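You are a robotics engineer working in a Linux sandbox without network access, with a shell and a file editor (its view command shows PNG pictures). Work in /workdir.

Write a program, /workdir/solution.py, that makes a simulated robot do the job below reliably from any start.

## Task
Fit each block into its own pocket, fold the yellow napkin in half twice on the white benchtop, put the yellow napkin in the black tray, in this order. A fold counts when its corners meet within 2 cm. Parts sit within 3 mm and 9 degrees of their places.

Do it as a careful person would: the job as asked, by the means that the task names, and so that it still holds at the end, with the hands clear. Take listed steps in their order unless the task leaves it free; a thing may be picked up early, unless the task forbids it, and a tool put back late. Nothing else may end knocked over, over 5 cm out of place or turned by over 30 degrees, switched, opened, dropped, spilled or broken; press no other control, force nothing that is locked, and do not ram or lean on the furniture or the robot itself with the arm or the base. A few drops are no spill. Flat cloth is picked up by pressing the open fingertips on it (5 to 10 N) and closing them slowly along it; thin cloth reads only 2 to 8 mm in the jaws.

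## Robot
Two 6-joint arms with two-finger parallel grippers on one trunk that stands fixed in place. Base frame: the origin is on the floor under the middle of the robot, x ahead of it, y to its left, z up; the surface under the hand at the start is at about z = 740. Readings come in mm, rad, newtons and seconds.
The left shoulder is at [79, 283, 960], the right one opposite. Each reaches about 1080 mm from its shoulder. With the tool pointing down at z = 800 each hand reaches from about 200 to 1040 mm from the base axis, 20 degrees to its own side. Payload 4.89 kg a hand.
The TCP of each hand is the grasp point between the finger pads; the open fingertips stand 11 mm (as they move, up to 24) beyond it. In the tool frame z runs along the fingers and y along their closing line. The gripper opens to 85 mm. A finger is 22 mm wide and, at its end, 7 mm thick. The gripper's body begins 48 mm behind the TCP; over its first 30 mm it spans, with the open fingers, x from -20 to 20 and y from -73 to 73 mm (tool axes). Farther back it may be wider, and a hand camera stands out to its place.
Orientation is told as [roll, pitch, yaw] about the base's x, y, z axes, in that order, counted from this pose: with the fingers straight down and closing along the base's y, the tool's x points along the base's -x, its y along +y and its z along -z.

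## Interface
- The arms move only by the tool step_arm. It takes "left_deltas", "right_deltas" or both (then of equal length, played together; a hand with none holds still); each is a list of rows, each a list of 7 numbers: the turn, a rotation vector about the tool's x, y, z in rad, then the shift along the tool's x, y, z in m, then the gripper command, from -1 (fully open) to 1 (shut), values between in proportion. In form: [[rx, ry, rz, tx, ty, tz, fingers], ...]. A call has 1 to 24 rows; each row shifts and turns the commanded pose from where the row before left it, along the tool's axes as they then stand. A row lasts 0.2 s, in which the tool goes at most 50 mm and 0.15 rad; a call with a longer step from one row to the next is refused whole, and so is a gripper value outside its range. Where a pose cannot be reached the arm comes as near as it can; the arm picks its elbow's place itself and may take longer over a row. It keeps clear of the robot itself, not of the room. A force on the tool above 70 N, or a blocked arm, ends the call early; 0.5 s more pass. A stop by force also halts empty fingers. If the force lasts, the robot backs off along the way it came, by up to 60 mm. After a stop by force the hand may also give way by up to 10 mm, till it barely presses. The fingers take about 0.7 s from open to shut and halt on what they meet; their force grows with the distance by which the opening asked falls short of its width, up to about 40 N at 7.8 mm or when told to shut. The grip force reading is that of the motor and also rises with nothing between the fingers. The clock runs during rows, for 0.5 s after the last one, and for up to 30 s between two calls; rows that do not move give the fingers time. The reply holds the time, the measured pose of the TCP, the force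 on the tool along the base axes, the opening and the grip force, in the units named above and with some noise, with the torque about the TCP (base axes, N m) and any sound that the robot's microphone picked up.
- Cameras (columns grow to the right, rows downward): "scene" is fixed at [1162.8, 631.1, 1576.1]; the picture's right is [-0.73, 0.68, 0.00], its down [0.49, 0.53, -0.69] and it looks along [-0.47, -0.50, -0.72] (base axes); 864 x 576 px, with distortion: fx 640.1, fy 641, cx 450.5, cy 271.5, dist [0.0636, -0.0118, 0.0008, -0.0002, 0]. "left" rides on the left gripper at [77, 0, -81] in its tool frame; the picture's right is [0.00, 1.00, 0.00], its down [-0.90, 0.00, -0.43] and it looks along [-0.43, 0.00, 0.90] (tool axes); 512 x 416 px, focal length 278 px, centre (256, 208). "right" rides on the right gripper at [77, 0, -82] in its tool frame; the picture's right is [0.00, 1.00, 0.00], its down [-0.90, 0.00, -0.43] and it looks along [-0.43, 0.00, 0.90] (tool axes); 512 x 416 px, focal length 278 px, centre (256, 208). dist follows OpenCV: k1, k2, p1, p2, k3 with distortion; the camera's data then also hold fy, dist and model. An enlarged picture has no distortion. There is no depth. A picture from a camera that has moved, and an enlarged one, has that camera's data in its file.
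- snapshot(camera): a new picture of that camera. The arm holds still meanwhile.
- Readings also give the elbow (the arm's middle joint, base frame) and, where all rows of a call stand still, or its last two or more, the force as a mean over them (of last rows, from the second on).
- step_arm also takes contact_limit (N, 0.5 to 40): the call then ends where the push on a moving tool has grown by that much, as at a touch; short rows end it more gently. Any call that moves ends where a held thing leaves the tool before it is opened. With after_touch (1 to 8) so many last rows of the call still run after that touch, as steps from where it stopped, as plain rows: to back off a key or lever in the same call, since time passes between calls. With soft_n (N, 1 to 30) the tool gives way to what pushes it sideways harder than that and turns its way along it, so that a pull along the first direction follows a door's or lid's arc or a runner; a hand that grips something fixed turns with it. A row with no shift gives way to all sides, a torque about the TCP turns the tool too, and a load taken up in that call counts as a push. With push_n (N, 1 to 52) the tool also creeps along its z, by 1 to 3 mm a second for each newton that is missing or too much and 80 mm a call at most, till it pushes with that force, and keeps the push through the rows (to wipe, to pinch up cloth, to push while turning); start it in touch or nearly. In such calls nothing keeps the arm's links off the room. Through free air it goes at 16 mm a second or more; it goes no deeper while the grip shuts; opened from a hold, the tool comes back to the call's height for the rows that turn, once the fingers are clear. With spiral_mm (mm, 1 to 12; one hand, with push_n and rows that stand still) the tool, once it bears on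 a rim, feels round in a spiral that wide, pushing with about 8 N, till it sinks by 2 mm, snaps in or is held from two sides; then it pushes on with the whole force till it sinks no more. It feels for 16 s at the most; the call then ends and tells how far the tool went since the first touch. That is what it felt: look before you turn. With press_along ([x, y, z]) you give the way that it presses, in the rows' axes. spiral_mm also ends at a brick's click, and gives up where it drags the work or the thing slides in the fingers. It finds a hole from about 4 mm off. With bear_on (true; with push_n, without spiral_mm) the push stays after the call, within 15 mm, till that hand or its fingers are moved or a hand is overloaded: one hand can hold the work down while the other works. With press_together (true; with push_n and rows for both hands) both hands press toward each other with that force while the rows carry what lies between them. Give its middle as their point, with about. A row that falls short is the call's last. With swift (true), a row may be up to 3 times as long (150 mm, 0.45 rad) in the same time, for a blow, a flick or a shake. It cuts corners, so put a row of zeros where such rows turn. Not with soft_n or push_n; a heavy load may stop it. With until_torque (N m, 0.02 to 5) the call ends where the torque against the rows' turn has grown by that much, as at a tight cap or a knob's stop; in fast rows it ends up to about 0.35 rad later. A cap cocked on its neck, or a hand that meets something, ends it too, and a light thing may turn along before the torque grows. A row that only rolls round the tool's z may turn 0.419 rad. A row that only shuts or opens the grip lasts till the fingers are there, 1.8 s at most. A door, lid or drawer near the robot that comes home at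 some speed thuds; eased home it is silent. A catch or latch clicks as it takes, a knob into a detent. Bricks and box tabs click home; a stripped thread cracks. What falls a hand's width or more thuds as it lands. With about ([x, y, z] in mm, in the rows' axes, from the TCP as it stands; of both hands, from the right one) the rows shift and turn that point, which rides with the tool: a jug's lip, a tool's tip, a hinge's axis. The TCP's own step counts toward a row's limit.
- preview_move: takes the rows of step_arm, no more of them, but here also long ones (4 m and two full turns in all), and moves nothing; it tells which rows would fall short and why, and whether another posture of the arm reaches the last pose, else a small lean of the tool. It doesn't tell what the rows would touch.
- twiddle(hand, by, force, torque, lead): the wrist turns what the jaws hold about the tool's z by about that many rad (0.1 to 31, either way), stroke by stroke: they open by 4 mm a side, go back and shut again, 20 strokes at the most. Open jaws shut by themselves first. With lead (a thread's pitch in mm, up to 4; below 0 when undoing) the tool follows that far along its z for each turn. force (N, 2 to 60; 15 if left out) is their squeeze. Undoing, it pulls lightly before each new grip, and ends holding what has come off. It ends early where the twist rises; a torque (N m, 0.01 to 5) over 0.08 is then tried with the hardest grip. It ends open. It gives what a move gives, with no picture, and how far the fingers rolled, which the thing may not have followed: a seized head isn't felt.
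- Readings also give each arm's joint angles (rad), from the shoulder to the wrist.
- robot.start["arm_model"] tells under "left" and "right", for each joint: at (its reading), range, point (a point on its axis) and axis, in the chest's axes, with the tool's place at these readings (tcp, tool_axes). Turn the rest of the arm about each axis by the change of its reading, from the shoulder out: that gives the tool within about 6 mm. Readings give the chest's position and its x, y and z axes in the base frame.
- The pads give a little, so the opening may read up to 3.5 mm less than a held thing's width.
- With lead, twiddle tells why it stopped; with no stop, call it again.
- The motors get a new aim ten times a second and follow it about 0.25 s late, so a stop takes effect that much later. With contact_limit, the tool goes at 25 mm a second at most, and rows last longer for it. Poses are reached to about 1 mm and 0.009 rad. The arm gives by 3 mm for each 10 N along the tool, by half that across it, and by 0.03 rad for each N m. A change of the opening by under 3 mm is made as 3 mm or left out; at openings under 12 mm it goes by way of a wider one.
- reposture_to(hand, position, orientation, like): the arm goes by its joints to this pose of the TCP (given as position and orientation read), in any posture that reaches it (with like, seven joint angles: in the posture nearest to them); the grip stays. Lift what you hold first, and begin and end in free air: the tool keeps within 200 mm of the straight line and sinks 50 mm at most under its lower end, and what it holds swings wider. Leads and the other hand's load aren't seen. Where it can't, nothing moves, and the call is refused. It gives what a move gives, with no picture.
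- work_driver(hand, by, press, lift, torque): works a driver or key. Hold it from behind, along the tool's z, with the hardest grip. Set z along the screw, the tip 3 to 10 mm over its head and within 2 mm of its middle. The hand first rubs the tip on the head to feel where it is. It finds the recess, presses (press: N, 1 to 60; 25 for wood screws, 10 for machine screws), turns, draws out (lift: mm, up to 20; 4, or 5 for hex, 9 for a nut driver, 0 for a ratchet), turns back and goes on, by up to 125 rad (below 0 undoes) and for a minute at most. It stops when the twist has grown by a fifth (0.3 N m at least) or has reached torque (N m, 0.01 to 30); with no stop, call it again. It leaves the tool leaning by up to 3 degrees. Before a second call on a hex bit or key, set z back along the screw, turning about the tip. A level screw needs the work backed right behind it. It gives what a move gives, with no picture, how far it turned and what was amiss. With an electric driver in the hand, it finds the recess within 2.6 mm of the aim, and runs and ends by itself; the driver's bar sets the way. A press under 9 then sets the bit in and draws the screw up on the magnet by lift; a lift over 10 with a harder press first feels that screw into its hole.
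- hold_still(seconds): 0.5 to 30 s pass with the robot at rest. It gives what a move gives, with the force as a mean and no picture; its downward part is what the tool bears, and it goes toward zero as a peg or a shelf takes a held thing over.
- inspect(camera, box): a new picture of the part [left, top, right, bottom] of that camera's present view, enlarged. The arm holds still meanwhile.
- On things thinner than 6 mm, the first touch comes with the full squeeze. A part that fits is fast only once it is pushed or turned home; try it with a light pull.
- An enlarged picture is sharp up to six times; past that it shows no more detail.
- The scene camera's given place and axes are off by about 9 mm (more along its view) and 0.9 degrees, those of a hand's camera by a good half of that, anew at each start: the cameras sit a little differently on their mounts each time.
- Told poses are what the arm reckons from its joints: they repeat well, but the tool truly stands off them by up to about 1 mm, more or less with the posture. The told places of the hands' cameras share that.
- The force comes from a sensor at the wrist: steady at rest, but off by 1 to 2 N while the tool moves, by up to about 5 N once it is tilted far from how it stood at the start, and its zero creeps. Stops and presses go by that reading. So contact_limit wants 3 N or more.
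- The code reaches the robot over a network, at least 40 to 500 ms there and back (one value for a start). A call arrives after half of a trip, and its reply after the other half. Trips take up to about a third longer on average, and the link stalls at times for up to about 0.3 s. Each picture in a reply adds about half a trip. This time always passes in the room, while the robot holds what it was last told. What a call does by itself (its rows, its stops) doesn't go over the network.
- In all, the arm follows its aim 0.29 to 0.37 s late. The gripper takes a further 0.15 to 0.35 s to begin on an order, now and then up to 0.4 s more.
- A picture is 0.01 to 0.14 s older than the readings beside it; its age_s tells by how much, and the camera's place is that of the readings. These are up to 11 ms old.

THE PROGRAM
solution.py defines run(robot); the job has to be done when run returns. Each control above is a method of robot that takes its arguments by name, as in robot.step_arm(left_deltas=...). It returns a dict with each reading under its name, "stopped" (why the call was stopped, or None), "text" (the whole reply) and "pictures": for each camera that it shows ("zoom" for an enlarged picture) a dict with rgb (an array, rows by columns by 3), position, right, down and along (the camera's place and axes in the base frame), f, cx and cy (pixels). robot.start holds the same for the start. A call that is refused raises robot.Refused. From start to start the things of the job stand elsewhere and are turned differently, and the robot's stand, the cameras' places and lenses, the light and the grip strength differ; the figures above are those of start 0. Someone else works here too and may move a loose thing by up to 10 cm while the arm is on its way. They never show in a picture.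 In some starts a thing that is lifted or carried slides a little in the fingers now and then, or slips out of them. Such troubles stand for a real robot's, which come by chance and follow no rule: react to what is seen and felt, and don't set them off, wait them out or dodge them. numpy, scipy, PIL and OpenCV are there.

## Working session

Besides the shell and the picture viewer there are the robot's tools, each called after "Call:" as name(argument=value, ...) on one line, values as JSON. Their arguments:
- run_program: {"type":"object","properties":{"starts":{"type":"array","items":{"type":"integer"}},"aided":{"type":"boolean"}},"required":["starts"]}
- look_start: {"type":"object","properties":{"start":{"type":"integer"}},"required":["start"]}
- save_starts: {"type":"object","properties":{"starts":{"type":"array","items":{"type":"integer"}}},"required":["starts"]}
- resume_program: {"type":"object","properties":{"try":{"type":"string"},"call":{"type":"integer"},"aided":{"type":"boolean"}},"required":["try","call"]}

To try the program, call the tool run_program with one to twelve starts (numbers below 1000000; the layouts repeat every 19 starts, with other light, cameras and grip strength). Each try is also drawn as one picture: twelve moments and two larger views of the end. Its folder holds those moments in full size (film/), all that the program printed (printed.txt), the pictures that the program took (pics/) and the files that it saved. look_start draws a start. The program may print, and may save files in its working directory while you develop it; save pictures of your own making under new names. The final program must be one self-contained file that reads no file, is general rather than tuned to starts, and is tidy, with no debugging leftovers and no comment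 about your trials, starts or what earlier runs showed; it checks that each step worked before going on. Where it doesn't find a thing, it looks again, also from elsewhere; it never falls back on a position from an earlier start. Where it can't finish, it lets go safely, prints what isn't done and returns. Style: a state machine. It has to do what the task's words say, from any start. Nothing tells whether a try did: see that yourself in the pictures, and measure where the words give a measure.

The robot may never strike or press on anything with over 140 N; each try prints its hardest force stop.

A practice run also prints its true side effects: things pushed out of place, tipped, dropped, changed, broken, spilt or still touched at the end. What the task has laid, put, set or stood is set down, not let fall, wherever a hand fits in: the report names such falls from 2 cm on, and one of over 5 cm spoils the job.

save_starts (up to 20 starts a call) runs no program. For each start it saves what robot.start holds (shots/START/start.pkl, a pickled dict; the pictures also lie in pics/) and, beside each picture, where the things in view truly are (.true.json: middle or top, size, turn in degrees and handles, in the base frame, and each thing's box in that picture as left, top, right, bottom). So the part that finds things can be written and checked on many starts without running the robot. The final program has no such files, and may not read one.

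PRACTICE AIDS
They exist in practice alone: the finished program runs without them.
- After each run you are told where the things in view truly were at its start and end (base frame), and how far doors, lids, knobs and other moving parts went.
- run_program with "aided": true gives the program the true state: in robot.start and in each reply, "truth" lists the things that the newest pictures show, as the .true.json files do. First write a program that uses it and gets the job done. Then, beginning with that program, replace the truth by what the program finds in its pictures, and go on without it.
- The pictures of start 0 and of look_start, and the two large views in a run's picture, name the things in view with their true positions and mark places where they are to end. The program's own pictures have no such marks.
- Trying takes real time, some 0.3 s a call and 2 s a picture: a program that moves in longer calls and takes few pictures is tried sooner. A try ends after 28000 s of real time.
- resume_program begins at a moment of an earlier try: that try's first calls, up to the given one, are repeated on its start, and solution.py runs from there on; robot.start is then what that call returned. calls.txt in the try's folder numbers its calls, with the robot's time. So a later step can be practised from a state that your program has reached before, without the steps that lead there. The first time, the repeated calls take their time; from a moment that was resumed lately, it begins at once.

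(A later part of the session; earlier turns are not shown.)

```bash
cd /workdir && cat src/p9_job.py; cat src/p5_napkin_sight.py
```

```text
# ---------------------------------------------------------------- the job

class State(Enum):
    SURVEY = auto()
    FIND_BLOCKS = auto()
    CHOOSE_BLOCK = auto()
    TAKE_BLOCK = auto()
    FIT_BLOCK = auto()
    STAGE_BLOCK = auto()
    LOOK_AT_NAPKIN = auto()
    SPREAD = auto()
    FOLD_ONCE = auto()
    DONE = auto()
    GIVE_UP = auto()


VISITS_ALLOWED = {State.SURVEY: 3, State.FIND_BLOCKS: 14, State.CHOOSE_BLOCK: 45, State.TAKE_BLOCK: 45,
                  State.FIT_BLOCK: 25, State.STAGE_BLOCK: 12, State.LOOK_AT_NAPKIN: 30, State.SPREAD: 6, State.FOLD_ONCE: 3}
BLOCK_STATES = (State.FIND_BLOCKS, State.CHOOSE_BLOCK, State.TAKE_BLOCK, State.FIT_BLOCK, State.STAGE_BLOCK)


class Job:
    """The state machine. Each state's method gives the next state, or raises Trouble."""

    def __init__(self, robot):
        self.rig = Rig(robot)
        self.scene = Scene(self.rig)
        self.block_hand = BlockHand(self.rig, self.scene)
        self.napkin_hands = NapkinHands(self.rig, self.scene)
        self.random = np.random.default_rng(0)
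        self.napkin_hint = None
        self.visits = dict.fromkeys(State, 0)

    def run(self, state=State.SURVEY):
        while state not in (State.DONE, State.GIVE_UP):
            self.visits[state] += 1
            if self.visits[state] > VISITS_ALLOWED[state]:
                state = State.GIVE_UP
                continue
            try:
                state = getattr(self, state.name.lower())()
            except Trouble as trouble:
                print(f"{state.name}: {trouble}")
                state = self.recover(state)
        print(state.name, len(self.scene.seated))

    def recover(self, state):
        self.free_hands()
        return State.FIND_BLOCKS if state in BLOCK_STATES else state if state is State.SURVEY else State.LOOK_AT_NAPKIN

    def free_hands(self):
        """Set down whatever is held, and lift the hands clear."""
        hand = self.block_hand
        try:
            if hand.hold is not None and hand.arm.opening > 8:
                hand.set_aside()
            hand.hold = None
            self.napkin_hands.put_down()
        except Trouble as trouble:
            print(f"letting go: {trouble}")

    def survey(self):
        scene = self.scene
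        self.rig.park(self.rig.right)
        scene.find_board()
        scene.calibrate()
        scene.find_front()
        scene.find_napkin()
        if scene.tray is None:
            scene.find_tray()
        return State.FIND_BLOCKS

    def find_blocks(self):
        scene = self.scene
        self.rig.left.order = FULL_OPENING
        scene.loose = {}
        scene.check_pockets()
        if len(scene.seated) == len(SHAPES):
            return State.LOOK_AT_NAPKIN
        scene.find_blocks()
        return State.CHOOSE_BLOCK

    def choose_block(self):
        if not self.scene.loose:
            return State.FIND_BLOCKS
        self.block_hand.plan()
        return State.TAKE_BLOCK

    def take_block(self):
        hand = self.block_hand
        if hand.take():
            return State.FIT_BLOCK if hand.for_pocket else State.STAGE_BLOCK
        self.scene.refind(hand.shape)
        return State.CHOOSE_BLOCK if hand.shape in self.scene.loose else State.FIND_BLOCKS

    def fit_block(self):
        hand = self.block_hand
        if not hand.fit():
            raise Trouble(f"the {hand.shape.name} block will not go into its pocket")
        return State.CHOOSE_BLOCK if hand.check_seated() else State.FIND_BLOCKS

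    def stage_block(self):
        self.block_hand.set_down(self.block_hand.grip.goal)
        return State.CHOOSE_BLOCK

    def look_at_napkin(self):
        self.rig.left.order = FULL_OPENING
        self.rig.park(self.rig.right)
        cloth = self.scene.find_napkin(self.napkin_hint)
        self.napkin_hint = None
        corners = cloth.rectangle()
        sides = length(corners - np.roll(corners, 1, 0))
        flat = np.abs(sides - NAPKIN_SIDE).max() < 12 and cloth.misfit(corners) < 9
        return State.FOLD_ONCE if flat else State.SPREAD

    def spread(self):
        self.napkin_hint = self.napkin_hands.lane()
        self.napkin_hands.spread(spreading_pairs(self.scene.napkin, self.random, 4 + 3 * self.visits[State.SPREAD]))
        return State.LOOK_AT_NAPKIN

    def fold_once(self):
        return State.DONE


def run(robot):
    Job(robot).run()
# ---------------------------------------------------------------- seeing the tray and the bench

TRAY_HALF = 120.0
TRAY_HEIGHT = 30.0
TRAY_FLOOR = 4.0
TRAY_OUTLINE = quad(TRAY_HALF, TRAY_HALF, TRAY_HALF)
TRAY_POINTS = np.vstack([at_height(np.linspace(a, b, 48), z) for z in (8, 19, TRAY_HEIGHT)
                         for a, b in zip(TRAY_OUTLINE, np.roll(TRAY_OUTLINE, -1, 0))])
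TRAY = namedtuple("Solid", "corners")(np.vstack([at_height(TRAY_OUTLINE, TRAY_HEIGHT), at_height(grown(TRAY_OUTLINE, -4), 0)]))


def spot_tray(picture, colours):
    """The frame at the middle of the tray's underside, from a dark square in a lighter surround; None if
    there is none in view."""
    dark = colours.bright < 0.42 * np.percentile(colours.bright, 95)
    layer = WORKSPACE.draw(picture, np.where(dark, 1, -1), BENCH_Z + 0.7 * TRAY_HEIGHT)
    offsets = Plan((-216, -216), (217, 217), WORKSPACE.cell).places
    best = (1.4, None)
    for yaw in np.radians(np.arange(-45, 45, 3)):
        out = np.abs(offsets @ turn(yaw)[:2, :2]).max(-1) - TRAY_HALF
        inner, outer = (out <= 0) & (out > -60), (out > 0) & (out < 28)
        score = cv2.filter2D(layer, -1, inner / inner.sum() - outer / outer.sum(), borderType=cv2.BORDER_CONSTANT)
        if score.max() > best[0]:
            best = (score.max(), Frame(at_height(WORKSPACE.places.reshape(-1, 2)[score.argmax()], BENCH_Z), turn(yaw)))
    return best[1]


def track_tray(picture, colours, last, hidden=None):
    """The tray's exact frame, from where it last stood or else from a search of the picture."""
    for guess in (last, spot_tray(picture, colours)):
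        if guess is not None:
            fit = fit_block(picture, TRAY, guess, on_level(8, 0.05), (12, 8, 5, 3), hidden)
            if fit.support > 0.5 and fit.error < 1.5:
                return fit.frame
    return None


def bench_front(picture, colours):
    """The x at which the white benchtop begins; None if its front edge is not in view."""
    bright = WORKSPACE.draw(picture, colours.bright / np.percentile(colours.bright, 95))
    pale = (WORKSPACE.draw(picture, colours.bench()) > 0.5) & (bright > 0.45)
    first = pale.argmax(0)
    before = bright[np.maximum(first - 5, 0), np.arange(len(first))]
    rows = first[(first > 5) & (before > 0) & (before < 0.3)]
    votes = np.convolve(np.bincount(rows, minlength=8), np.ones(7), "same")
    if votes.max() < 75:
        return None
    return float(WORKSPACE.low[0] + WORKSPACE.cell * (np.median(rows[np.abs(rows - votes.argmax()) <= 4]) - 0.5))


# ---------------------------------------------------------------- seeing the napkin

NAPKIN_SIDE = 330.0
NAPKIN_HUE = 46.0
PLAID_PITCH = 33.0
PLAID_STRIPE = 9.5
OUTLINE_STEP = 2.5

Hem = namedtuple("Hem", "points span cornered")


def yellowness(colours):
    """Saturation in the napkin's hue; shading leaves it alone."""
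    off = np.abs((colours.hue - NAPKIN_HUE + 180) % 360 - 180)
    lit = np.clip(colours.bright / np.percentile(colours.bright, 95) * (1 + 2 * colours.saturation) * 8 - 2.4, 0, 1)
    return np.float32(colours.saturation * lit * np.clip((17 + 0.9 / (colours.saturation + 0.01) - off) / 5, 0, 1))


def signed_area(polygon):
    return float((left_of(polygon) * np.roll(polygon, -1, 0)).sum() / 2)


def resampled(loop, step):
    loop = np.vstack([loop, loop[:1]])
    run = np.r_[0, np.cumsum(length(np.diff(loop, axis=0)))]
    return np.column_stack([np.interp(np.arange(0, run[-1], step), run, c) for c in loop.T])


def stretches(flags):
    """The index ranges in which a closed chain of flags is set."""
    shift = int(np.argmin(flags))
    labels, count = ndimage.label(np.roll(flags, -shift))
    return [np.flatnonzero(labels == k + 1) + shift for k in range(count)]


def see_cloth(picture, colours, plan, excluded):
    """The napkin in a picture, or None."""
    yellow = plan.draw(picture, yellowness(colours) * ~excluded, BENCH_Z + 2)
    near = cv2.dilate(yellow, disc(4 / plan.cell))
    mask = morph(yellow > np.maximum(0.05, 0.3 * near), cv2.MORPH_CLOSE, 10 / plan.cell)
    for part in blobs(morph(mask, cv2.MORPH_OPEN, 2 / plan.cell), 6000 / plan.cell ** 2):
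        if np.percentile(yellow[part], 85) > 0.3:
            return Cloth(plan, yellow, ndimage.binary_fill_holes(part), plan.draw(picture, np.ones(excluded.shape), BENCH_Z + 2) > 0.5)
    return None


class Cloth:
    """The napkin as a picture shows it from above: its outline (anticlockwise), area and free hems."""

    def __init__(self, plan, yellow, mask, seen):
        self.plan, self.yellow, self.mask = plan, yellow, mask
        contour = max(cv2.findContours(np.uint8(mask), cv2.RETR_EXTERNAL, cv2.CHAIN_APPROX_NONE)[0], key=len)
        loop = ndimage.gaussian_filter1d(plan.place(contour[:, 0]), 1.5, axis=0, mode="wrap")
        self.outline = resampled(loop if signed_area(loop) > 0 else loop[::-1], OUTLINE_STEP)
        self.area = signed_area(self.outline)
        self.middle = (self.outline.min(0) + self.outline.max(0)) / 2
        self.whole = bool(plan.read(plan.room(seen), self.outline).min() > 4 + plan.cell)
        self.depth = plan.room(mask)
        self.hems = self.find_hems()

    def bends(self, reach):
        """The angle by which the outline turns at each point, over so many points either way."""
        before = self.outline - np.roll(self.outline, reach, 0)
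        after = np.roll(self.outline, -reach, 0) - self.outline
        return np.arctan2((left_of(before) * after).sum(1), (before * after).sum(1))

    def hem_scores(self):
        """How well the plaid inside each point of the outline matches that of a hem, for the hems that
        end in a yellow band and for those that end in a pale one."""
        reach = int(0.5 * PLAID_PITCH / OUTLINE_STEP)
        chain = np.stack([np.roll(self.outline, -k, 0) for k in range(-reach, reach + 1)], 1)
        tangent = unit(chain[:, -1] - chain[:, 0])
        depths = np.arange(4.0, 46.0, 1.5)
        along = np.linspace(-0.5, 0.5, 12, endpoint=False) * PLAID_PITCH
        grid = (chain.mean(1)[:, None, None] + depths[:, None, None] * left_of(tangent)[:, None, None]
                + along[:, None] * tangent[:, None, None])
        profile = self.plan.read(self.yellow, grid).mean(2)
        inside = self.plan.read(self.mask, grid).mean((1, 2)) > 0.93
        swing = profile.std(1) / np.maximum(profile.mean(1), 0.05)
        profile = unit(profile - profile.mean(1, keepdims=True))
        scores = []
        for stripe_at in (PLAID_PITCH - PLAID_STRIPE / 2, PLAID_STRIPE / 2):
            each = []
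            for shift in (-2.5, 0, 2.5):
                off = np.abs((depths - stripe_at - shift + PLAID_PITCH / 2) % PLAID_PITCH - PLAID_PITCH / 2)
                template = np.clip((off - PLAID_STRIPE / 2) / 5, -0.5, 0.5)
                each.append(profile @ unit(template - template.mean()))
            scores.append(np.max(each, 0) * inside * np.clip(swing / 0.22, 0, 1))
        return scores

    def find_hems(self):
        hems = []
        count = len(self.outline)
        for score in self.hem_scores():
            good = (ndimage.median_filter(score, 5, mode="wrap") > 0.75) & (np.abs(self.bends(7)) < 0.6)
            for run in stretches(good):
                if len(run) * OUTLINE_STEP >= 25:
                    (first, starts), (last, ends) = self.hem_end(run[::-1]), self.hem_end(run)
                    points = self.outline[np.arange(first, last + 1) % count]
                    hems.append(Hem(points, OUTLINE_STEP * (len(points) - 1), (starts, ends)))
        return sorted(hems, key=lambda hem: -hem.span)

    def hem_end(self, run):
        """Follows a hem on for as long as it keeps straight; tells where it ends, and whether in a corner."""
        count, way = len(self.outline), int(np.sign(run[-1] - run[0]))
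        last = self.outline[run[-min(len(run), 16):] % count]
        tangent = unit(last[-1] - last[0])
        inward = way * left_of(tangent)
        end = run[-1]
        while abs(end - run[-1]) < 14 and abs((self.outline[(end + way) % count] - last.mean(0)) @ inward) < 3.5:
            end += way
        onward = unit(self.outline[(end + 14 * way) % count] - self.outline[(end + 2 * way) % count])
        return end, bool(onward @ inward > 0.93)



    def rectangle(self):
        """The corners (anticlockwise) of the four-sided figure that runs along most of the outline."""
        corners = cv2.boxPoints(cv2.minAreaRect(np.float32(self.outline))).astype(float)
        corners = corners if signed_area(corners) > 0 else corners[::-1]
        for tolerance in (25, 10, 5):
            lines = []
            for a, b in zip(corners, np.roll(corners, -1, 0)):
                along, off = (self.outline - a) @ unit(b - a), (self.outline - a) @ left_of(unit(b - a))
                near = (np.abs(off) < tolerance) & (along > 10) & (along < length(b - a) - 10)
                if near.sum() < 10:
                    return corners
                vx, vy, x, y = cv2.fitLine(np.float32(self.outline[near]), cv2.DIST_HUBER, 0, 0.01, 0.01).ravel()
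                lines.append(np.cross((x, y, 1), (x + vx, y + vy, 1)))
            meets = np.cross(np.roll(lines, 1, 0), lines)
            corners = meets[:, :2] / meets[:, 2:]
        return corners

    def misfit(self, corners):
        """How far the outline strays from a figure at the worst, and how far it keeps from its corners."""
        return max(np.abs(outside_by(corners, self.outline)).max(), length(self.outline[:, None] - corners).min(0).max() / 1.4)
```

```bash
cd /workdir && cat src/p6_survey.py src/p7_blocks.py
```

```text
# ---------------------------------------------------------------- what is known of the bench

SIDEWAYS = -np.pi / 2


class Scene:
    """Where things stand, and the looking with the left hand's camera that finds it out."""

    def __init__(self, rig):
        self.rig, self.arm = rig, rig.left
        self.tints = {name: bench_tint(picture) for name, picture in rig.lens.items()}
        self.board = self.tray = self.front = self.napkin = None
        self.loose, self.seated = {}, set()

    def blocks(self, but=None):
        frames = {**self.loose, **{shape: shape.seat(self.board) for shape in self.seated}}
        return {shape: frame for shape, frame in frames.items() if shape is not but}

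    def obstacles(self, but=None):
        """Points on the hard things that stand on the bench."""
        points = [frame.carry(BLOCK_POINTS[shape]) for shape, frame in self.blocks(but).items()]
        return np.vstack([self.board.carry(BOARD_POINTS), self.tray.carry(TRAY_POINTS), *points])

    def napkin_points(self):
        return at_height(self.napkin.plan.places[::3, ::3][self.napkin.depth[::3, ::3] > 6], BENCH_Z + 22)

    def look(self, points=None):
        picture = self.rig.view(self.arm, points)
        return picture, Colours(picture, self.tints[self.arm.name])

    def look_from(self, pose, points=None):
        self.rig.travel(self.arm, self.arm.drawn_in(pose))
        return self.look(points)

    def hint(self, spot):
        picture = self.rig.overview()
        return spot(picture, Colours(picture, self.tints["scene"]))

    def search(self, thing, spot, hint, yaw=0.0):
        """Look for a thing near a hint, then all over the bench; gives what `spot` makes of it."""
        sides = (350, 100, 550, -150) if yaw == 0 else (-50, -250, 200, 450)
        places = [(x, y) for y in sides for x in (620, 850, 420)]
        if hint is not None:
            places = [hint[:2], hint[:2] - (60, 0)] + places
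        for place in places:
            found = spot(*self.look_from(self.arm.facing(at_height(place, BENCH_Z), 400, yaw)))
            if found is not None:
                return found
        raise Trouble(f"{thing} is nowhere to be seen")

    # The fixed things

    def find_board(self):
        def spot(picture, colours):
            for guess in (self.board, spot_board(picture, colours)):
                if guess is not None:
                    hiding = {shape: shape.seat(guess) for shape in self.seated}
                    fit = fit_board(picture, guess, hiding, freedoms((5, 5, 5), (0.01, 0.01, 0.06)), (6, 4, 2.5, 1.5, 1))
                    if fit.support > 0.4:
                        return Frame(at_height(fit.frame.p, BENCH_Z + BOARD_HEIGHT), turn(fit.frame.yaw))
            return None

        hint = self.board or self.hint(spot_board)
        self.board = self.search("the board", spot, hint and hint.p)

    def calibrate(self):
        """Find how the camera truly sits on the hand, from several views of the board."""
        arm, middle = self.arm, self.board.p
        azimuth = arm.posture(tool_pose(middle)).azimuth
        poses = [arm.facing(middle + (-170, y, 0), 330, 0.0) for y in (140, -110)]
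        poses += [arm.facing(middle, distance, azimuth + swing)
                  for swing, distance in ((0, 260), (1.5, 170), (0, 170), (-1.5, 170))]
        sightings = []
        for pose in poses:
            picture, _ = self.look_from(pose, self.board.carry(BOARD_CORNERS * 1.25))
            fit = fit_board(picture, self.board, {}, freedoms((8, 8, 8), (0.015, 0.015, 0.04)), (14, 9, 6, 4, 2.5, 1.5, 1))
            if fit.support > 0.45:
                sightings.append((picture, fit.matches))
        if len(sightings) < 5:
            raise Trouble("the board was not made out in enough views")
        fix, board, residue = camera_fix(sightings, self.board)
        if residue > 0.35:
            raise Trouble("the views of the board disagree")
        arm.fix, self.board = fix, board

    def find_front(self):
        hint = self.hint(bench_front)
        self.front = self.search("the bench's front edge", bench_front, hint and np.array([max(hint + 40, 380), 100]))

    def spot_tray(self, picture, colours):
        return track_tray(picture, colours, self.tray, morph(yellowness(colours) > 0.15, cv2.MORPH_DILATE, 4))

    def find_tray(self):
        hint = self.tray or self.hint(spot_tray)
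        self.tray = self.search("the tray", self.spot_tray, hint and hint.p + (0, 170, 0), SIDEWAYS)

    # The blocks

    def hiding(self, picture, shape, frame):
        """Where other blocks stand in front of one."""
        distance = length(frame.p - picture.camera.p)
        return blocks_mask(picture, {s: f for s, f in self.blocks(shape).items() if length(f.p - picture.camera.p) < distance})

    def shows_seated(self, picture, colours, shape):
        """Whether a picture shows a block down in its pocket. The pocket's floor has the block's colour too."""
        seat = shape.seat(self.board)
        hidden = self.hiding(picture, shape, seat)
        whole = picture.outline_mask(seat.carry(shape.corners))
        proud = whole & ~hidden & ~picture.hand & ~picture.outline_mask(self.board.carry(at_height(grown(shape.rim, 1.5), 0)))
        if proud.sum() <= 0.2 * whole.sum() or colours.of_block(shape, 36 * picture.scale_at(seat.p), 1)[proud].mean() < 0.35:
            return False
        fit = fit_block(picture, shape, seat, freedoms((1, 1, 4), (0.03, 0.03, 0.05)), (4, 2, 1), hidden, inner=True)
        return fit.support > 0.42 and length(fit.frame.p - seat.p) < 3.0 and fit.frame.lean < 0.09

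    def check_pockets(self):
        """Look at the board from two sides to see which blocks sit in their pockets."""
        self.find_board()
        azimuth = self.arm.posture(tool_pose(self.board.p)).azimuth
        found = set()
        for swing in (0.0, 1.2, -1.2):
            pose = self.arm.facing(self.board.p, 210, azimuth + swing)
            picture, colours = self.look_from(pose, self.board.carry(prism(BOARD_OUTLINE * 1.1, -BOARD_HEIGHT, 30)))
            fit = fit_board(picture, self.board, self.blocks())
            if fit.support > 0.4:
                self.board = fit.frame
            found |= {shape for shape in SHAPES if shape not in found and self.shows_seated(picture, colours, shape)}
            if swing and found >= self.seated or len(found) == len(SHAPES):
                break
        self.seated = found
        self.loose = {shape: frame for shape, frame in self.loose.items() if shape not in found}

    def find_blocks(self):
        """Find the blocks whose places are not known, looking from as many places as it takes."""
        wanted = [shape for shape in SHAPES if shape not in self.blocks()]
        near = [(self.front + x, y) for x in (70, 250) for y in (390, 130)]
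        wider = [(self.front + x, y) for y in (600, -120, 260) for x in (40, 220, 400)]
        best = {}
        for count, place in enumerate(near + [self.board.p[:2] - (70, 0)] + wider):
            enough = 0.75 if count < 5 else 0.55
            wanted = [shape for shape in wanted if shape not in best or best[shape].support < enough]
            if not wanted:
                break
            picture, colours = self.look_from(self.arm.facing(at_height(place, BENCH_Z), 270, 0.0))
            middle = picture.on_level(picture.size * (0.5, 0.4), BENCH_Z)
            for shape in wanted:
                fit = find_block(picture, colours, shape, self.board, middle, 380, self.blocks())
                if fit and (shape not in best or fit.support > best[shape].support):
                    best[shape] = fit
        self.loose.update({shape: fit.frame for shape, fit in best.items()})

    def track(self, shape, least):
        """Look closely at a loose block; gives its frame, or None if it is no longer where it was."""
        frame = self.loose[shape]
        picture, colours = self.look(frame.carry(shape.corners * 1.8))
        hidden = self.hiding(picture, shape, frame)
        fit = fit_block(picture, shape, frame, on_level(3, 0.1 * (shape.ways < 8)), (4, 2, 1), hidden)
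        return fit.frame if fit.support * colour_share(picture, colours, shape, fit.frame, hidden) > least else None

    def refind(self, shape):
        """Look for a block round the place where it was; it counts as lost if it isn't there."""
        last = self.loose.pop(shape)
        pose = self.arm.facing(at_height(last.p, BENCH_Z) - (30, 0, 0), 210, 0.0)
        fit = find_block(*self.look_from(pose), shape, self.board, last.p, 170, self.blocks())
        if fit and fit.support > 0.55:
            self.loose[shape] = fit.frame

    # The napkin

    def spot_napkin(self, picture, colours, plan=WORKSPACE):
        excluded = blocks_mask(picture, self.blocks()) | picture.outline_mask(self.board.carry(BOARD_CORNERS * 1.02))
        return see_cloth(picture, colours, plan, excluded)

    def find_napkin(self, hint=None):
        """See the whole napkin from above, and the tray too if it shows."""
        def spot(picture, colours):
            self.tray = self.spot_tray(picture, colours) or self.tray
            return self.spot_napkin(picture, colours)

        if hint is None:
            hint = getattr(self.napkin or self.hint(self.spot_napkin), "middle", None)
        rough = self.search("the napkin", spot, hint, SIDEWAYS)
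        for distance, yaw, ahead in ((430, SIDEWAYS, 50), (500, SIDEWAYS, 90), (470, 0.0, 70), (520, -0.8, 70), (None, 0, 0)):
            if rough.whole:
                box = prism(rough.outline + 30 * unit(rough.outline - rough.middle), BENCH_Z, BENCH_Z + 30)
                reach = np.ptp(rough.outline, axis=0) / 2 + 40
                cloth = self.spot_napkin(*self.look(box), Plan(rough.middle - reach, rough.middle + reach, 1.25))
                if cloth and cloth.whole:
                    self.napkin = cloth
                    return cloth
            if distance:
                target = at_height(rough.middle - ahead * towards(yaw), BENCH_Z)
                rough = spot(*self.look_from(self.arm.facing(target, distance, yaw))) or rough
        raise Trouble("part of the napkin stays hidden")
# ---------------------------------------------------------------- handling the blocks

CARRY_Z = BENCH_Z + 62 + BLOCK_HEIGHT / 2


class BlockHand:
    """The left hand at work on the blocks. `hold` is the tool's frame in that of the block it holds."""

    def __init__(self, rig, scene):
        self.rig, self.scene, self.arm = rig, scene, rig.left
        self.shape = self.grip = self.hold = None
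        self.for_pocket = False

    def seats(self, shape):
        return [shape.seat(self.scene.board, way) for way in range(shape.ways)]

    def grip_for(self, shape, holds, frame, goals):
        """A grip that keeps off the napkin as well, if there is one."""
        hard = self.scene.obstacles(shape)
        return (choose_grip(self.arm, holds, frame, goals, np.vstack([hard, self.scene.napkin_points()]), hard)
                or choose_grip(self.arm, holds, frame, goals, hard, hard))

    def free_places(self, shape, near):
        """Places on the bench with room all round, the handiest first."""
        front = self.scene.front
        places = Plan((max(front + 70, 400), 20), (max(front + 260, 620), self.scene.board.p[1] + 200), 20.0).places.reshape(-1, 2)
        taken = np.vstack([self.scene.obstacles(shape)[::3], self.scene.napkin_points()[::5]])[:, :2]
        room = length(places[:, None] - taken).min(1)
        order = np.argsort(0.1 * length(places - near[:2]) - np.minimum(room, 110))
        chosen = []
        for place in places[order[room[order] > 45]]:
            if all(length(place - other) > 90 for other in chosen):
                chosen.append(place)
        return chosen[:4]

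    def staging_grip(self, shape, frame):
        """A grip with which a block can be stood somewhere from where it can go to its pocket."""
        standing = frame.lean < 0.5
        holds = upright_holds(shape) if standing else raising_holds(shape, frame)
        for place in self.free_places(shape, frame.p):
            stages = [Frame(at_height(place, BENCH_Z + BLOCK_HEIGHT / 2), turn(yaw)) for yaw in np.radians(np.arange(0, 360, 30))]
            onward = [(self.grip_for(shape, upright_holds(shape), stage, self.seats(shape)), stage) for stage in stages]
            good = [stage for grip, stage in onward if grip]
            grip = good and self.grip_for(shape, holds, frame, good)
            if grip or not standing and (grip := self.grip_for(shape, holds, frame, stages)):
                return grip
        return None

    def plan(self):
        """Choose the next block and its grip. Far pockets come first, while the hand can still lean over the near ones."""
        scene = self.scene
        for shape in sorted(scene.loose, key=lambda s: -length(s.seat(scene.board).p - self.arm.base)):
            frame = scene.loose[shape]
            grip = frame.lean < 0.5 and self.grip_for(shape, upright_holds(shape), frame, self.seats(shape))
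            self.for_pocket = bool(grip)
            grip = grip or self.staging_grip(shape, frame)
            if grip:
                self.shape, self.grip = shape, grip
                return
        raise Trouble("no block can be gripped")

    def take(self):
        """Grip the chosen block and lift it; False if it has been moved in the meantime."""
        rig, scene, arm, shape, grip = self.rig, self.scene, self.arm, self.shape, self.grip
        arm.order = grip.opening
        rig.travel(arm, (scene.loose[shape] @ grip.hold).backed(LOOK_BACK))
        seen = scene.track(shape, 0.55)
        if seen is None:
            return False
        scene.loose[shape] = seen
        pick = seen @ grip.hold
        rig.go({arm: [pick.backed(32)]})
        touched = rig.move({arm: [pick]}, step=5, contact_limit=5)
        again = None if touched else scene.track(shape, 0.3)
        if again is None or length(again.p - seen.p) > 3:
            rig.go({arm: [arm.pose.backed(45)]}, step=20)
            return False
        rig.set_fingers({arm: 0})
        self.hold = self.squared(seen.inverse() @ arm.pose)
        del scene.loose[shape]
        self.check_width()
        rig.go({arm: [arm.pose.raised(max(30.0, CARRY_Z - seen.p[2]))]}, step=(20,), rest=1)
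        self.check_hold(*scene.look(self.held().carry(shape.corners * 1.5)))
        return True

    def squared(self, hold):
        """A measured hold, after the closing jaws have centred the block and squared it up."""
        planned = self.grip.hold
        line = planned.R[:, 1]
        return Frame(hold.p - line * ((hold.p - planned.p) @ line), planned.R)

    def held(self):
        return self.arm.pose @ self.hold.inverse()

    def check_width(self):
        if not -5.0 < self.arm.opening - self.grip.width < 3.0:
            raise Trouble(f"the jaws read {self.arm.opening:.0f} mm on the {self.shape.name} block")

    def check_hold(self, picture, colours):
        """See whether the block has slid in the fingers, and correct the hold if so."""
        self.check_width()
        expected = self.held()
        axes = picture.tool.R
        near = fit_block(picture, self.shape, expected, freedoms((3, 0.5, 3), (0.01, 0.08, 0.02), axes), (4, 2, 1, 0.8), inner=True)
        far = fit_block(picture, self.shape, expected, freedoms((8, 0.5, 8), (0.01, 0.25, 0.05), axes), (12, 8, 5, 3, 1.5, 0.8), inner=True)
        fit = far if far.support > near.support + 0.1 else near
        slid = length(fit.frame.p - expected.p) > 2.0 or length(rotvec_of(fit.frame.R @ expected.R.T)) > 0.07
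        if slid and fit.support > 0.55:
            self.hold = fit.frame.inverse() @ self.arm.pose

    def bring_over(self, goal):
        """Carry the block over everything to above a goal."""
        arm = self.arm
        above = (goal @ self.hold).raised(CARRY_Z - goal.p[2])
        self.rig.go({arm: self.rig.crossing(arm, above, above.p[2])}, step=40, rest=1)
        self.check_width()

    def fit(self):
        """Put the held block into its pocket and let go; False if it will not go in."""
        rig, scene, arm, shape = self.rig, self.scene, self.arm, self.shape
        in_board = scene.board.inverse() @ self.grip.goal
        for _ in range(3):
            self.bring_over(scene.board @ in_board)
            picture, colours = scene.look(np.vstack([scene.board.carry(BOARD_CORNERS), self.held().carry(shape.corners)]))
            self.check_hold(picture, colours)
            fit = fit_board(picture, scene.board, {**scene.blocks(), shape: self.held()})
            if fit.support < 0.35:
                scene.find_board()
                continue
            scene.board = fit.frame
            place = scene.board @ in_board @ self.hold
            if not arm.reaches(place, margin=0) or hand_room(place, self.grip.width + 7, scene.obstacles()) < -1:
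                return False
            rig.go({arm: [place.raised(POCKET_DEPTH + 22), place.raised(POCKET_DEPTH + 10)]}, step=12)
            rig.move({arm: [place.raised(-6)]}, step=2.5, contact_limit=4)
            if arm.pose.p[2] - place.p[2] > 4:
                rig.play({arm: [arm.still()] * 3}, push_n=10, spiral_mm=3, press_along=[float(v) for v in -arm.pose.R[2]])
            self.check_width()
            if arm.pose.p[2] - place.p[2] <= 4:
                self.release()
                return True
        return False

    def set_down(self, goal):
        """Stand the held block on the bench."""
        arm, shape = self.arm, self.shape
        self.bring_over(goal)
        self.check_hold(*self.scene.look(self.held().carry(shape.corners * 1.5)))
        place = goal @ self.hold
        self.rig.go({arm: [place.raised(16)]}, step=20)
        self.rig.move({arm: [place.raised(-10)]}, step=4, contact_limit=4)
        self.scene.loose[shape] = goal
        self.release()

    def set_aside(self):
        """Put whatever the hand holds down on a free place, turned as it is."""
        held = self.held()
        low = held.carry(self.shape.corners)[:, 2].min()
        for place in self.free_places(self.shape, held.p) + [held.p]:
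            pose = self.arm.pose.shifted(at_height(place[:2] - held.p[:2], BENCH_Z - low))
            if self.arm.reaches(pose, margin=0):
                self.rig.move({self.arm: self.rig.crossing(self.arm, pose.raised(25), pose.p[2] + 62)}, step=35)
                self.rig.move({self.arm: [pose.raised(-15)]}, step=5, contact_limit=4)
                break
        self.release()

    def release(self):
        arm = self.arm
        self.hold = None
        self.rig.set_fingers({arm: min(FULL_OPENING, max(arm.opening, self.grip.width) + 7)})
        self.rig.go({arm: [arm.pose.raised(25), arm.pose.raised(65)]}, step=(12, 25), rest=1)

    def check_seated(self):
        """Look whether the block that was just let go sits in its pocket."""
        seat = self.shape.seat(self.scene.board)
        if self.scene.shows_seated(*self.scene.look(seat.carry(self.shape.corners * 2.2)), self.shape):
            self.scene.seated.add(self.shape)
        return self.shape in self.scene.seated
```

```bash
cd /workdir && cat dev/xh.py dev/x1.py dev/hooks.py dev/tail.py dev/resume.py dev/res.py dev/sh.py dev/lg.sh dev/smoke.py
```

```text
# experiment helpers
def tru(job,tag):
    _TAG[0]=tag; O=own() if 'yellow napkin' in _TRUTH else None
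    job.rig.overview(None if O is None else prism(np.vstack([O[:,:2]+40,O[:,:2]-40]),740,800)); lognap(tag); return own()
def order4(O):
    """near-left, near-right, far-left, far-right indices"""
    i=np.argsort(O[:,0]); n=sorted(i[:2],key=lambda k:-O[k,1]); f=sorted(i[2:],key=lambda k:-O[k,1]); return n+f
def unpinch(H,force=4,to=44,shift=(0,0)):
    rig=H.rig; arms=list(H.holds); rows={a:[] for a in arms}
    for order in (13,19,25,31,38,44,50,56):
        if order>to: break
        for a in arms: a.order=order; rows[a].append(a.still())
    rig.play(rows,push_n=force,press_along=[float(v) for v in -arms[0].pose.R[2]])
    H.holds={}
    rig.go({a:[a.pose.raised(z) for z in (20,110)] for a in arms},step=(10,40))
def peek(job,tag,arms=None):
    _TAG[0]=tag
    for a in arms or job.rig.arms: job.rig.view(a)
def gaps(tag):
    O=own(); D=length(O[:,None]-O); D2=length(O[:,None,:2]-O[:,:2]); log('GAPS',tag,'3d',np.int32(D[np.triu_indices(4,1)]).tolist(),'2d',np.int32(D2[np.triu_indices(4,1)]).tolist())
def lay(H,end,drop,runup=90,way=None,tilt=0.0,release=6,job=None,tag=''):
    """end: station of the held line; trailing toward way"""
    way=towards(end.line-np.pi/2) if way is None else way
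    at=lambda back,h,t=0.0: end._replace(middle=end.middle-way*back,height=h,tilt=t)
    total=drop+runup
    here=H.station() if len(H.holds)==2 else end._replace(middle=tip_of(list(H.holds)[0])[:2])
    H.carry([here._replace(height=drop+25),at(total,drop+25)],step=20)
    if job: tru(job,tag+'hang')
    H.carry([at(total,drop+8),at(total-runup-5,drop-45,tilt*0.3)],step=15)
    if job: tru(job,tag+'touch')
    H.carry([at(40,40,tilt),at(0,release+6,tilt)],step=15)
    if job: tru(job,tag+'low'); peek(job,tag+'low',list(H.holds))
def gather(H,places,holds,line,inward,opening=38.0,force=7.0,stepw=6.25):
    """inner finger stays at places; the outer one sweeps the hem in"""
    rig=H.rig; inward=at_height(inward,0)
    poses={a:tips_at(places[a]-inward[:2]*opening/2,0,line+h.yaw,h.pitch,opening) for a,h in holds.items()}
    for a in holds: a.order=opening
    if len(holds)==2: rig.travel_both({a:p.raised(70) for a,p in poses.items()})
    else: rig.travel(*next((a,p.raised(70)) for a,p in poses.items()))
    rig.go({a:[p.raised(25)] for a,p in poses.items()},step=20); H.holds=dict(holds)
    for pitch in {h.pitch for h in holds.values()}:
        arms=[a for a in holds if holds[a].pitch==pitch]
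        rig.move({a:[poses[a].raised(-8)] for a in arms},step=5,contact_limit=4)
        rows={a:[a.still()] for a in arms}; last=opening
        for order in (*np.arange(opening-stepw,12.4,-stepw),0):
            for a in arms:
                a.order=order; rows[a].append(a.row(a.pose,a.pose.shifted(inward*(last-max(order,4))/2))); rows[a].append(a.still())
            last=order
        rig.play(rows,push_n=force,press_along=[float(v) for v in -poses[arms[0]].R[2]])
    log('GATHERED',[(a.opening,(tip_of(a)-at_height(places[a],740)).round().tolist()) for a in holds])
def release(H,way,opening=22,back=25,rise=6):
    arms=list(H.holds); H.holds={}; H.rig.set_fingers({a:opening for a in arms}); w=at_height(way,0)
    H.rig.go({a:[a.pose.shifted(d) for d in (w*back+UP*rise,w*(back+5)+UP*100)] for a in arms},step=(10,30))
def trial(H,a,place,yaw,opening=38.0,force=7.0,stepw=6.25,bias=0.0,pitch=0.0,undo=True,tag='t',job=None,final=0,lift=0):
    """bias +1: the finger on the tool's +y side stays"""
    rig=H.rig; pose=tips_at(place,0,yaw,pitch,opening); a.order=opening
    rig.travel(a,pose.raised(40),height=800); rig.move({a:[pose.raised(-8)]},step=5,contact_limit=4); z0=a.pose.p[2]-pose.p[2]
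    before=own(); yv=pose.R[:,1]*bias; rows=[a.still()]; last=opening; seq=(*np.arange(opening-stepw,12.4,-stepw),final)
    for order in seq:
        a.order=order
        if bias: rows.append(a.row(a.pose,a.pose.shifted(yv*(last-max(order,4))/2)))
        rows.append(a.still()); last=order
    pa=[float(v) for v in -pose.R[2]]
    rig.play({a:rows},push_n=force,press_along=pa); w=a.opening
    _TAG[0]=tag; low=a.pose
    if lift:
        st=rig.move({a:[a.pose.raised(lift)]},step=12,rest=3); w=(w,a.opening,bool(st))
    t=tip_of(a); rig.view(a,np.array([t+d for d in ((0,50,5),(0,-50,5),(0,0,-lift-10))]))
    if lift: rig.move({a:[low]},step=12)
    log('TRIAL',tag,place,'open',opening,'F',force,'step',stepw,'bias',bias,'z0',z0,'-> jaws',w,'moved',np.int32(own()-before)[:,:2].tolist())
    if undo:
        rows=[]; last=4
        for order in (*seq[-2::-1],opening,opening+4):
            a.order=order
            if bias: rows.append(a.row(a.pose,a.pose.shifted(-yv*(order-last)/2)))
            rows.append(a.still()); last=order
        rig.play({a:rows},push_n=force,press_along=pa); up=a.pose.raised(45); rig.move({a:[up]},step=15) and rig.move({a:[up]},step=15); rig.view(a); log('UNDONE',np.int32(own()-before)[:,:2].tolist())
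def plough(H,a,edge,inward,yaw,deep=35,gap=6,thick=2.6,force=8,stepw=6.25,job=None,tag='p',lift=40,mid=True,undo=True,pitch=0.0):
    """edge: point on the hem; the inner pad stays deep inside it"""
    rig=H.rig; inw=at_height(inward,0); opening=deep+gap; inner=at_height(edge,740)+inw*deep; axis=np.cross(inw,UP)
    def at(o):
        p=tips_at((inner-inw*o/2)[:2],0,yaw,pitch,opening); roll=np.arctan(thick/(max(o,13)+7))
        return Frame(inner,spin(roll*axis))@p.shifted(-inner)
    pose=at(opening).raised(thick); a.order=opening; before=own(); _TAG[0]=tag
    rig.travel(a,pose.raised(30),height=800); rig.move({a:[pose.raised(-8)]},step=5,contact_limit=4); z0=a.pose.p[2]-pose.p[2]
    pa=[float(v) for v in -pose.R[2]]; seq=(opening,*np.linspace(opening,13,int(round((opening-13)/stepw))+1)[1:],0); rows=[a.still()]
    def see():
        t=tip_of(a); rig.view(a,np.array([t+45*inw,t-45*inw,t+UP*30,t-UP*20]))
    for k,(o1,o2) in enumerate(zip(seq,seq[1:])):
        a.order=o2; rows+=[a.row(at(o1),at(max(o2,5))),a.still()]
        if mid and k in (1,3):
            rig.play({a:rows},push_n=force,press_along=pa); rows=[]; see()
    rig.play({a:rows},push_n=force,press_along=pa); w=a.opening; low=a.pose; see(); m=np.int32(own()-before).tolist()
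    st=None
    rig.move({a:[a.pose.raised(3)]},step=3,rest=6); w=(w,a.opening,np.int32(own()[:,2]-740).tolist(),float(rig.reply[a.name+'_grip_force']))
    if lift:
        st=rig.move({a:[a.pose.raised(lift).shifted(inw*20)]},step=8,rest=2); see(); w=(w,np.int32(own()[:,2]-740).tolist())
        st=rig.move({a:[a.pose.raised(lift).shifted(inw*30)]},step=8,rest=2); see()
    log('TRIAL',tag,edge,'deep',deep,'t',thick,'F',force,'z0',z0,'-> jaws',w,a.opening,bool(st),'moved',m,'lifted',np.int32(own()[:,2]-740).tolist())
    if undo:
        rig.move({a:[low.raised(2)]},step=12); rig.set_fingers({a:38}); up=a.pose.raised(45); rig.move({a:[up]},step=15) and rig.move({a:[up]},step=15); see()
def run(robot):
    job=resumed(robot); H=job.napkin_hands; rig=job.rig; L,R=rig.arms
    O=tru(job,'begin'); rig.park(L)
    plough(H,R,np.array([799,-333.]),(-1,0),np.pi/2,job=job,tag='p0',deep=55,thick=3.3,mid=False)
    O=own(); plough(H,R,O[0,:2]+(0,-30),(-1,0),-np.pi/2,job=job,tag='p1',thick=3.3,deep=55,mid=False)
# ---- dev hooks
import builtins as _b, traceback as _tbk, pickle as _pk, time as _time, os as _os
_LOG=open('log.txt','w'); _T0=_time.time(); _N=[0]; _TRUTH={}; _NOW=[0.0]
def log(*a):
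    _b.print('[%d %.0fs/%.0f]'%(_N[0],_NOW[0],_time.time()-_T0),*[np.round(x,2).tolist() if isinstance(x,(np.ndarray,float,np.floating)) else x for x in a],file=_LOG,flush=True)
def _note(r):
    for t in r.get('truth',[]) or []: _TRUTH[t['name']]=t
_call=Rig.call
def _logged(self,control,**kw):
    _N[0]+=1
    r=_call(self,control,**kw); _note(r); _NOW[0]=r.get('t') or _NOW[0]
    if control not in('snapshot','inspect'):
        arms=[a for a in self.arms if a.name+'_deltas' in kw]
        extra=[l for l in r['text'].split('\n') if not l.startswith(('t:','left_','right_','chest','left joints','right joints'))]
        log(' ',control,max([len(v) for k,v in kw.items() if k.endswith('deltas')]+[0]),{k:v for k,v in kw.items() if not k.endswith('deltas')} or '',
            *['%s p%s a%s f%s w%.1f'%(a.name[0],a.pose.p.tolist(),tool_angles(a.pose).round(3).tolist(),a.force.round(1).tolist(),a.opening) for a in arms],*[e[:200] for e in extra])
    else:
        name=list(r['pictures'])[0]; d=dict(r['pictures'][name]); 
        d['rgb']=cv2.imencode('.png',d['rgb'])[1]
        _os.makedirs('k',exist_ok=True)
        _pk.dump(dict(data=d,camera=kw['camera'],truth=r.get('truth'),reply={k:v for k,v in self.reply.items() if k not in('pictures','text','truth')},
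                      fix={a.name:(a.fix.p,a.fix.R) for a in self.arms},mount={a.name:(a.mount.p,a.mount.R) for a in self.arms},tag=_TAG[0],tint=_SC[0].tints.get(kw['camera']) if _SC[0] else None),open('k/%03d.pkl'%_N[0],'wb'))
        log('  pic',kw['camera'],_TAG[0])
    return r
_TAG=['']
Rig.call=_logged
_init=Rig.__init__
def _init2(self,robot):
    _init(self,robot); _note(robot.start); log('begin',_time.strftime('%H:%M:%S'))
Rig.__init__=_init2
def print(*a): log('PRINT',*a)
def _tb(sh):
    t=_TRUTH.get(sh.name+' block')
    if not t: return None
    R=turn(np.radians(t['yaw'])); c=(sh.section.max(0)+sh.section.min(0))/2
    return Frame(np.array(t['centre'])-R@at_height(c,0),R)
_SC=[None]
def _wrapstate(name):
    f=getattr(Job,name)
    def g(self):
        _SC[0]=self.scene; _TAG[0]=name; h=self.block_hand
        log('STATE',name,h.shape.name if h.shape and 'block' in name else '')
        r=f(self)
        if name=='choose_block' and r is State.TAKE_BLOCK: log('GRIP',h.shape.name,'pocket' if h.for_pocket else 'STAGE','w',h.grip.width,'cost',h.grip.cost,np.degrees(tool_angles(h.grip.hold)).round())
        if name=='find_blocks': log('FOUND',len(self.scene.seated),{s.name[:4]:(round(float(length(f.p-_tb(s).p)),1) if _tb(s) else '?') for s,f in self.scene.loose.items()})
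        return r
    setattr(Job,name,g)
for _s in State:
    if hasattr(Job,_s.name.lower()): _wrapstate(_s.name.lower())
_ch=BlockHand.check_hold
def _ch2(self,p,c):
    e=self.held(); old=self.hold; _ch(self,p,c); t=_tb(self.shape)
    log('HOLD',self.shape.name,'CHANGED' if self.hold is not old else 'kept','now-exp',self.held().p-e.p,np.degrees(rotvec_of(self.held().R@e.R.T)).round(),'true-exp',(t.p-e.p) if t else '',_TRUTH.get(self.shape.name+' block',{}).get('tilt'))
BlockHand.check_hold=_ch2
_tr=Scene.track
def _tr2(self,shape,least):
    f=self.loose[shape]; r=_tr(self,shape,least); t=_tb(shape)
    log('TRACK',shape.name,least,'LOST' if r is None else 'ok','true-last',(t.p-f.p) if t else '', 'true-seen',(t.p-r.p) if t and r else ''); return r
Scene.track=_tr2
def nap(): return _TRUTH['yellow napkin']
def own(): return np.array(nap()['own_corners'])
def lognap(tag):
    n=nap(); O=own(); log('NAP',tag,np.int32(O).tolist(),'open',n['lies_open'],'top',n['top_z'])
_fn=Scene.find_napkin
def _fn2(self,hint=None):
    c=_fn(self,hint); r=c.rectangle()
    if 'yellow napkin' in _TRUTH: lognap('')
    log('CLOTH area',c.area/330**2,'sides',length(r-np.roll(r,1,0)).round(),'misfit',c.misfit(r),'hems',[(int(h.span),sum(h.cornered)) for h in c.hems[:4]]); return c
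Scene.find_napkin=_fn2
_pi=NapkinHands.pinch
def _pi2(self,places,holds,line):
    log('PINCH',*[(a.name[0],places[a].round().tolist(),np.round(h,2).tolist(),'corner at %.0f'%length(own()[:,:2]-places[a]).min() if 'yellow napkin' in _TRUTH else '') for a,h in holds.items()])
    _pi(self,places,holds,line); log('PINCHED',[a.opening for a in holds])
NapkinHands.pinch=_pi2
_dt=NapkinHands.draw_taut
def _dt2(self,s):
    r=_dt(self,s); log('TAUT',r); return r
NapkinHands.draw_taut=_dt2
_run=run
def run(robot):
    try: _run(robot)
    except Exception as e:
        log('CRASH',_tbk.format_exc()); _b.print('CRASH',repr(e)[:80])
_D={'model': {'left': {'at': [0.05637, 0.22811, 0.0, 1.54165, 1.77064, 1.57045, 0.0562], 'range': [[-2.96706, 2.96706], [-1.65806, 1.95477], [0.0, 0.0], [0.03491, 2.86234], [-1.15192, 4.76475], [-2.96706, 2.96706], [-3.05433, 3.05433]], 'point': [[60.0, 420.0, 0.0], [52.2, 282.2, 0.0], [52.2, 282.2, 0.0], [155.5, 407.6, 414.0], [539.2, 386.0, 336.5], [532.1, 259.2, 336.5], [632.0, 253.5, 236.6]], 'axis': [[0.0, 0.0, -1.0], [0.0563, 0.9984, 0.0], [0.0, 0.0, 0.0], [0.0563, 0.9984, 0.0], [-0.0563, -0.9984, 0.0], [0.9984, -0.0563, 0.0009], [-0.0008, 0.0003, 1.0]], 'slides': [False, False, False, False, False, False, False], 'tcp': [632.1, 253.5, 94.6], 'tool_axes': [[-1.0, 0.0001, -0.0008], [0.0001, 1.0, -0.0003], [0.0008, -0.0003, -1.0]]}, 'right': {'at': [-0.09495, 0.24051, 0.0, 1.71391, 1.95512, 1.57097, -0.09477], 'range': [[-2.96706, 2.96706], [-1.65806, 1.95477], [0.0, 0.0], [0.03491, 2.86234], [-1.15192, 4.76475], [-2.96706, 2.96706], [-3.05433, 3.05433]], 'point': [[60.0, -420.0, 0.0], [73.1, -282.6, 0.0], [73.1, -282.6, 0.0], [161.4, -422.6, 412.8], [523.3, -457.1, 266.0], [535.3, -330.7, 266.0], [635.0, -340.2, 166.1]], 'axis': [[0.0, 0.0, 1.0],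 [0.0948, 0.9955, 0.0], [0.0, 0.0, 0.0], [0.0948, 0.9955, 0.0], [-0.0948, -0.9955, 0.0], [-0.9955, 0.0948, -0.0006], [0.0006, -0.0002, -1.0]], 'slides': [False, False, False, False, False, False, False], 'tcp': [635.0, -340.2, 24.1], 'tool_axes': [[-1.0, 0.0001, -0.0006], [0.0001, 1.0, -0.0002], [0.0006, -0.0002, -1.0]]}}, 'chest': [0.1, 0.1, 960.1], 'fix': [[-3.3265528304944127, -0.7284228611250457, -0.35675427953181627], [[0.999994875993356, 0.00038769098928279105, 0.0031776851211895276], [-0.0003715248396605019, 0.9999869951134364, -0.0050864106493441735], [-0.0031796157513315363, 0.0050852039975870685, 0.9999820152102621]]], 'tints': {'scene': [1.0186335403726707, 1.0272108843537415, 0.9540000000000001], 'left': [1.0870445344129556, 1.008298755186722, 0.9054054054054054]}, 'board': [955.0, 77.0, 40.0], 'tray': [770.0, -485.0]}
def resumed(robot):
    _pk.dump(_D,open('shim.pkl','wb'))
    class P:
        Refused=robot.Refused
        def __getattr__(s,n): return getattr(robot,n)
    p=P(); r=dict(robot.hold_still(seconds=0.5)); pics={}
    for c in ('left','right','scene'):
        q=robot.snapshot(camera=c); pics[c]=q['pictures'][c]; _note(q)
    r.update(arm_model=_D['model'],pictures=pics); r['chest position']=_D['chest']; p.start=r
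    job=Job(p); S=job.scene; job.rig.left.fix=Frame(*_D['fix']); S.tints.update({k:np.array(v) for k,v in _D['tints'].items()})
    S.board=Frame([*_D['board'][:2],760],turn(np.radians(_D['board'][2]))); S.tray=Frame([*_D['tray'],740]); S.front=_D['tray'][0]-197; S.seated=set(SHAPES)
    _SC[0]=S; return job
def run(robot):
    resumed(robot).run(State.LOOK_AT_NAPKIN)
# res.py run start call STATE -> dev/resume.py (shim for resume_program)
exec(open('dev/common.py').read())
run,st,call,state=int(sys.argv[1]),int(sys.argv[2]),int(sys.argv[3]),sys.argv[4]
d=f'runs/{run:03d}_start{st}'; T={}; tints={}
if os.path.exists(d+'/shim.pkl'): D=pickle.load(open(d+'/shim.pkl','rb'))
else:
    for f in sorted(glob.glob(d+'/k/*.pkl')):
        if int(f.split('/')[-1][:-4])>call: break
        k=pickle.load(open(f,'rb')); T.update({t['name']:t for t in k['truth'] or []})
        if k.get('tint') is not None: tints[k['camera']]=k['tint'].tolist()
    s=start(st%19)[0]; T={**start(st%19)[1],**T}
    D=dict(model=s['arm_model'],chest=s['chest position'],fix=[x.tolist() for x in k['fix']['left']],tints=tints,board=[*T['block board']['centre'][:2],T['block board']['yaw']],tray=T['kit tray']['top'][:2])
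open('dev/resume.py','w').write(f'''_D={D!r}
def resumed(robot):
    _pk.dump(_D,open('shim.pkl','wb'))
    class P:
        Refused=robot.Refused
        def __getattr__(s,n): return getattr(robot,n)
    p=P(); r=dict(robot.hold_still(seconds=0.5)); pics={{}}
    for c in ('left','right','scene'):
        q=robot.snapshot(camera=c); pics[c]=q['pictures'][c]; _note(q)
    r.update(arm_model=_D['model'],pictures=pics); r['chest position']=_D['chest']; p.start=r
    job=Job(p); S=job.scene; job.rig.left.fix=Frame(*_D['fix']); S.tints.update({{k:np.array(v) for k,v in _D['tints'].items()}})
    S.board=Frame([*_D['board'][:2],760],turn(np.radians(_D['board'][2]))); S.tray=Frame([*_D['tray'],740]); S.front=_D['tray'][0]-197; S.seated=set(SHAPES)
    _SC[0]=S; return job
def run(robot):
    resumed(robot).run(State.{state})
''')
import sys,pickle,glob,numpy as np,cv2
# sh.py cols width run[,run..] sel[,sel..]   sel = number or tag prefix ; run = 005_10
cols,w=int(sys.argv[1]),int(sys.argv[2]); ims=[]
for r in sys.argv[3].split(','):
    a,b=r.split('_'); d=f'runs/{int(a):03d}_start{b}'
    for f in sorted(glob.glob(d+'/k/*.pkl')):
        k=pickle.load(open(f,'rb')); n=int(f.split('/')[-1][:-4])
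        if any((s.isdigit() and int(s)==n) or (not s.isdigit() and k['tag'].startswith(s)) or s=='all' for s in sys.argv[4].split(',')):
            im=cv2.imdecode(k['data']['rgb'],1)[...,::-1].copy()
            im=np.uint8(np.clip(im*(225/max(40,np.percentile(im,99))),0,255))
            dd=k['data']; R=np.column_stack([dd['right'],dd['down'],dd['along']])
            for t in k['truth'] or []:
                if 'own_corners' in t and len(sys.argv)<6:
                    for i,c in enumerate(t['own_corners']):
                        q=(np.array(c)-dd['position'])@R
                        if q[2]>10:
                            p=(int(dd['cx']+dd['f']*q[0]/q[2]),int(dd['cy']+dd['f']*q[1]/q[2]))
                            cv2.circle(im,p,4,(0,0,255),1); cv2.putText(im,str(i),(p[0]+4,p[1]-4),0,.5,(0,0,255),1)
            im=cv2.resize(im,(w,int(w*416/512)),interpolation=cv2.INTER_AREA)
            cv2.putText(im,f"{b} {n} {k['tag']}",(4,14),0,.45,(0,255,0),1); ims.append(im)
while len(ims)%cols: ims.append(ims[0]*0)
cv2.imwrite('v/a.png',np.vstack([np.hstack(ims[i:i+cols]) for i in range(0,len(ims),cols)]))
#!/bin/bash
# lg.sh run pattern [width]
for d in runs/$(printf %03d $1)_start*; do echo "== ${d##*_}"; grep -E "$2" $d/log.txt | cut -c1-${3:-170}; done
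# crude offline smoke test: kinematic robot that always returns the start pictures
import pickle,runpy,os,numpy as np,tempfile
from scipy.spatial.transform import Rotation as Ro
S=pickle.load(open('/workdir/shots/3/start.pkl','rb')); os.chdir(tempfile.mkdtemp())
import json; TR=json.load(open('/workdir/shots/3/pics/000_scene.true.json'))['things']
class Stop(BaseException): pass
class Robot:
    class Refused(Exception): pass
    start=S; n=0
    def __init__(s): s.r={k:v for k,v in S.items() if k!='pictures'}; s.r.update(stopped=None,text='')
    def tick(s):
        s.n+=1
        if s.n>12: raise Stop
    def step_arm(s,**kw):
        s.tick()
        for a in('left','right'):
            D=np.diag([-1.,1,-1]); R=Ro.from_euler('xyz',s.r[a+'_orientation']).as_matrix()@D; p=np.array(s.r[a+'_position'],float)
            for row in kw.get(a+'_deltas',[]): p=p+R@np.array(row[3:6])*1000; R=R@Ro.from_rotvec(row[:3]).as_matrix()
            s.r[a+'_position']=p.tolist(); s.r[a+'_orientation']=Ro.from_matrix(R@D).as_euler('xyz').tolist()
        return dict(s.r)
    def hold_still(s,seconds): return dict(s.r)
    def snapshot(s,camera): s.tick(); return dict(pictures={camera:S['pictures'][camera]},text='',stopped=None,truth=TR)
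    def inspect(s,camera,box): s.tick(); return dict(pictures={'zoom':S['pictures'][camera]},text='',stopped=None,truth=TR)
G=runpy.run_path("/workdir/solution.py")
try: G["run"](Robot())
except Stop: print('smoke ok')
if os.path.exists('log.txt') and 'CRASH' in open('log.txt').read(): print(open('log.txt').read()[-500:])
```

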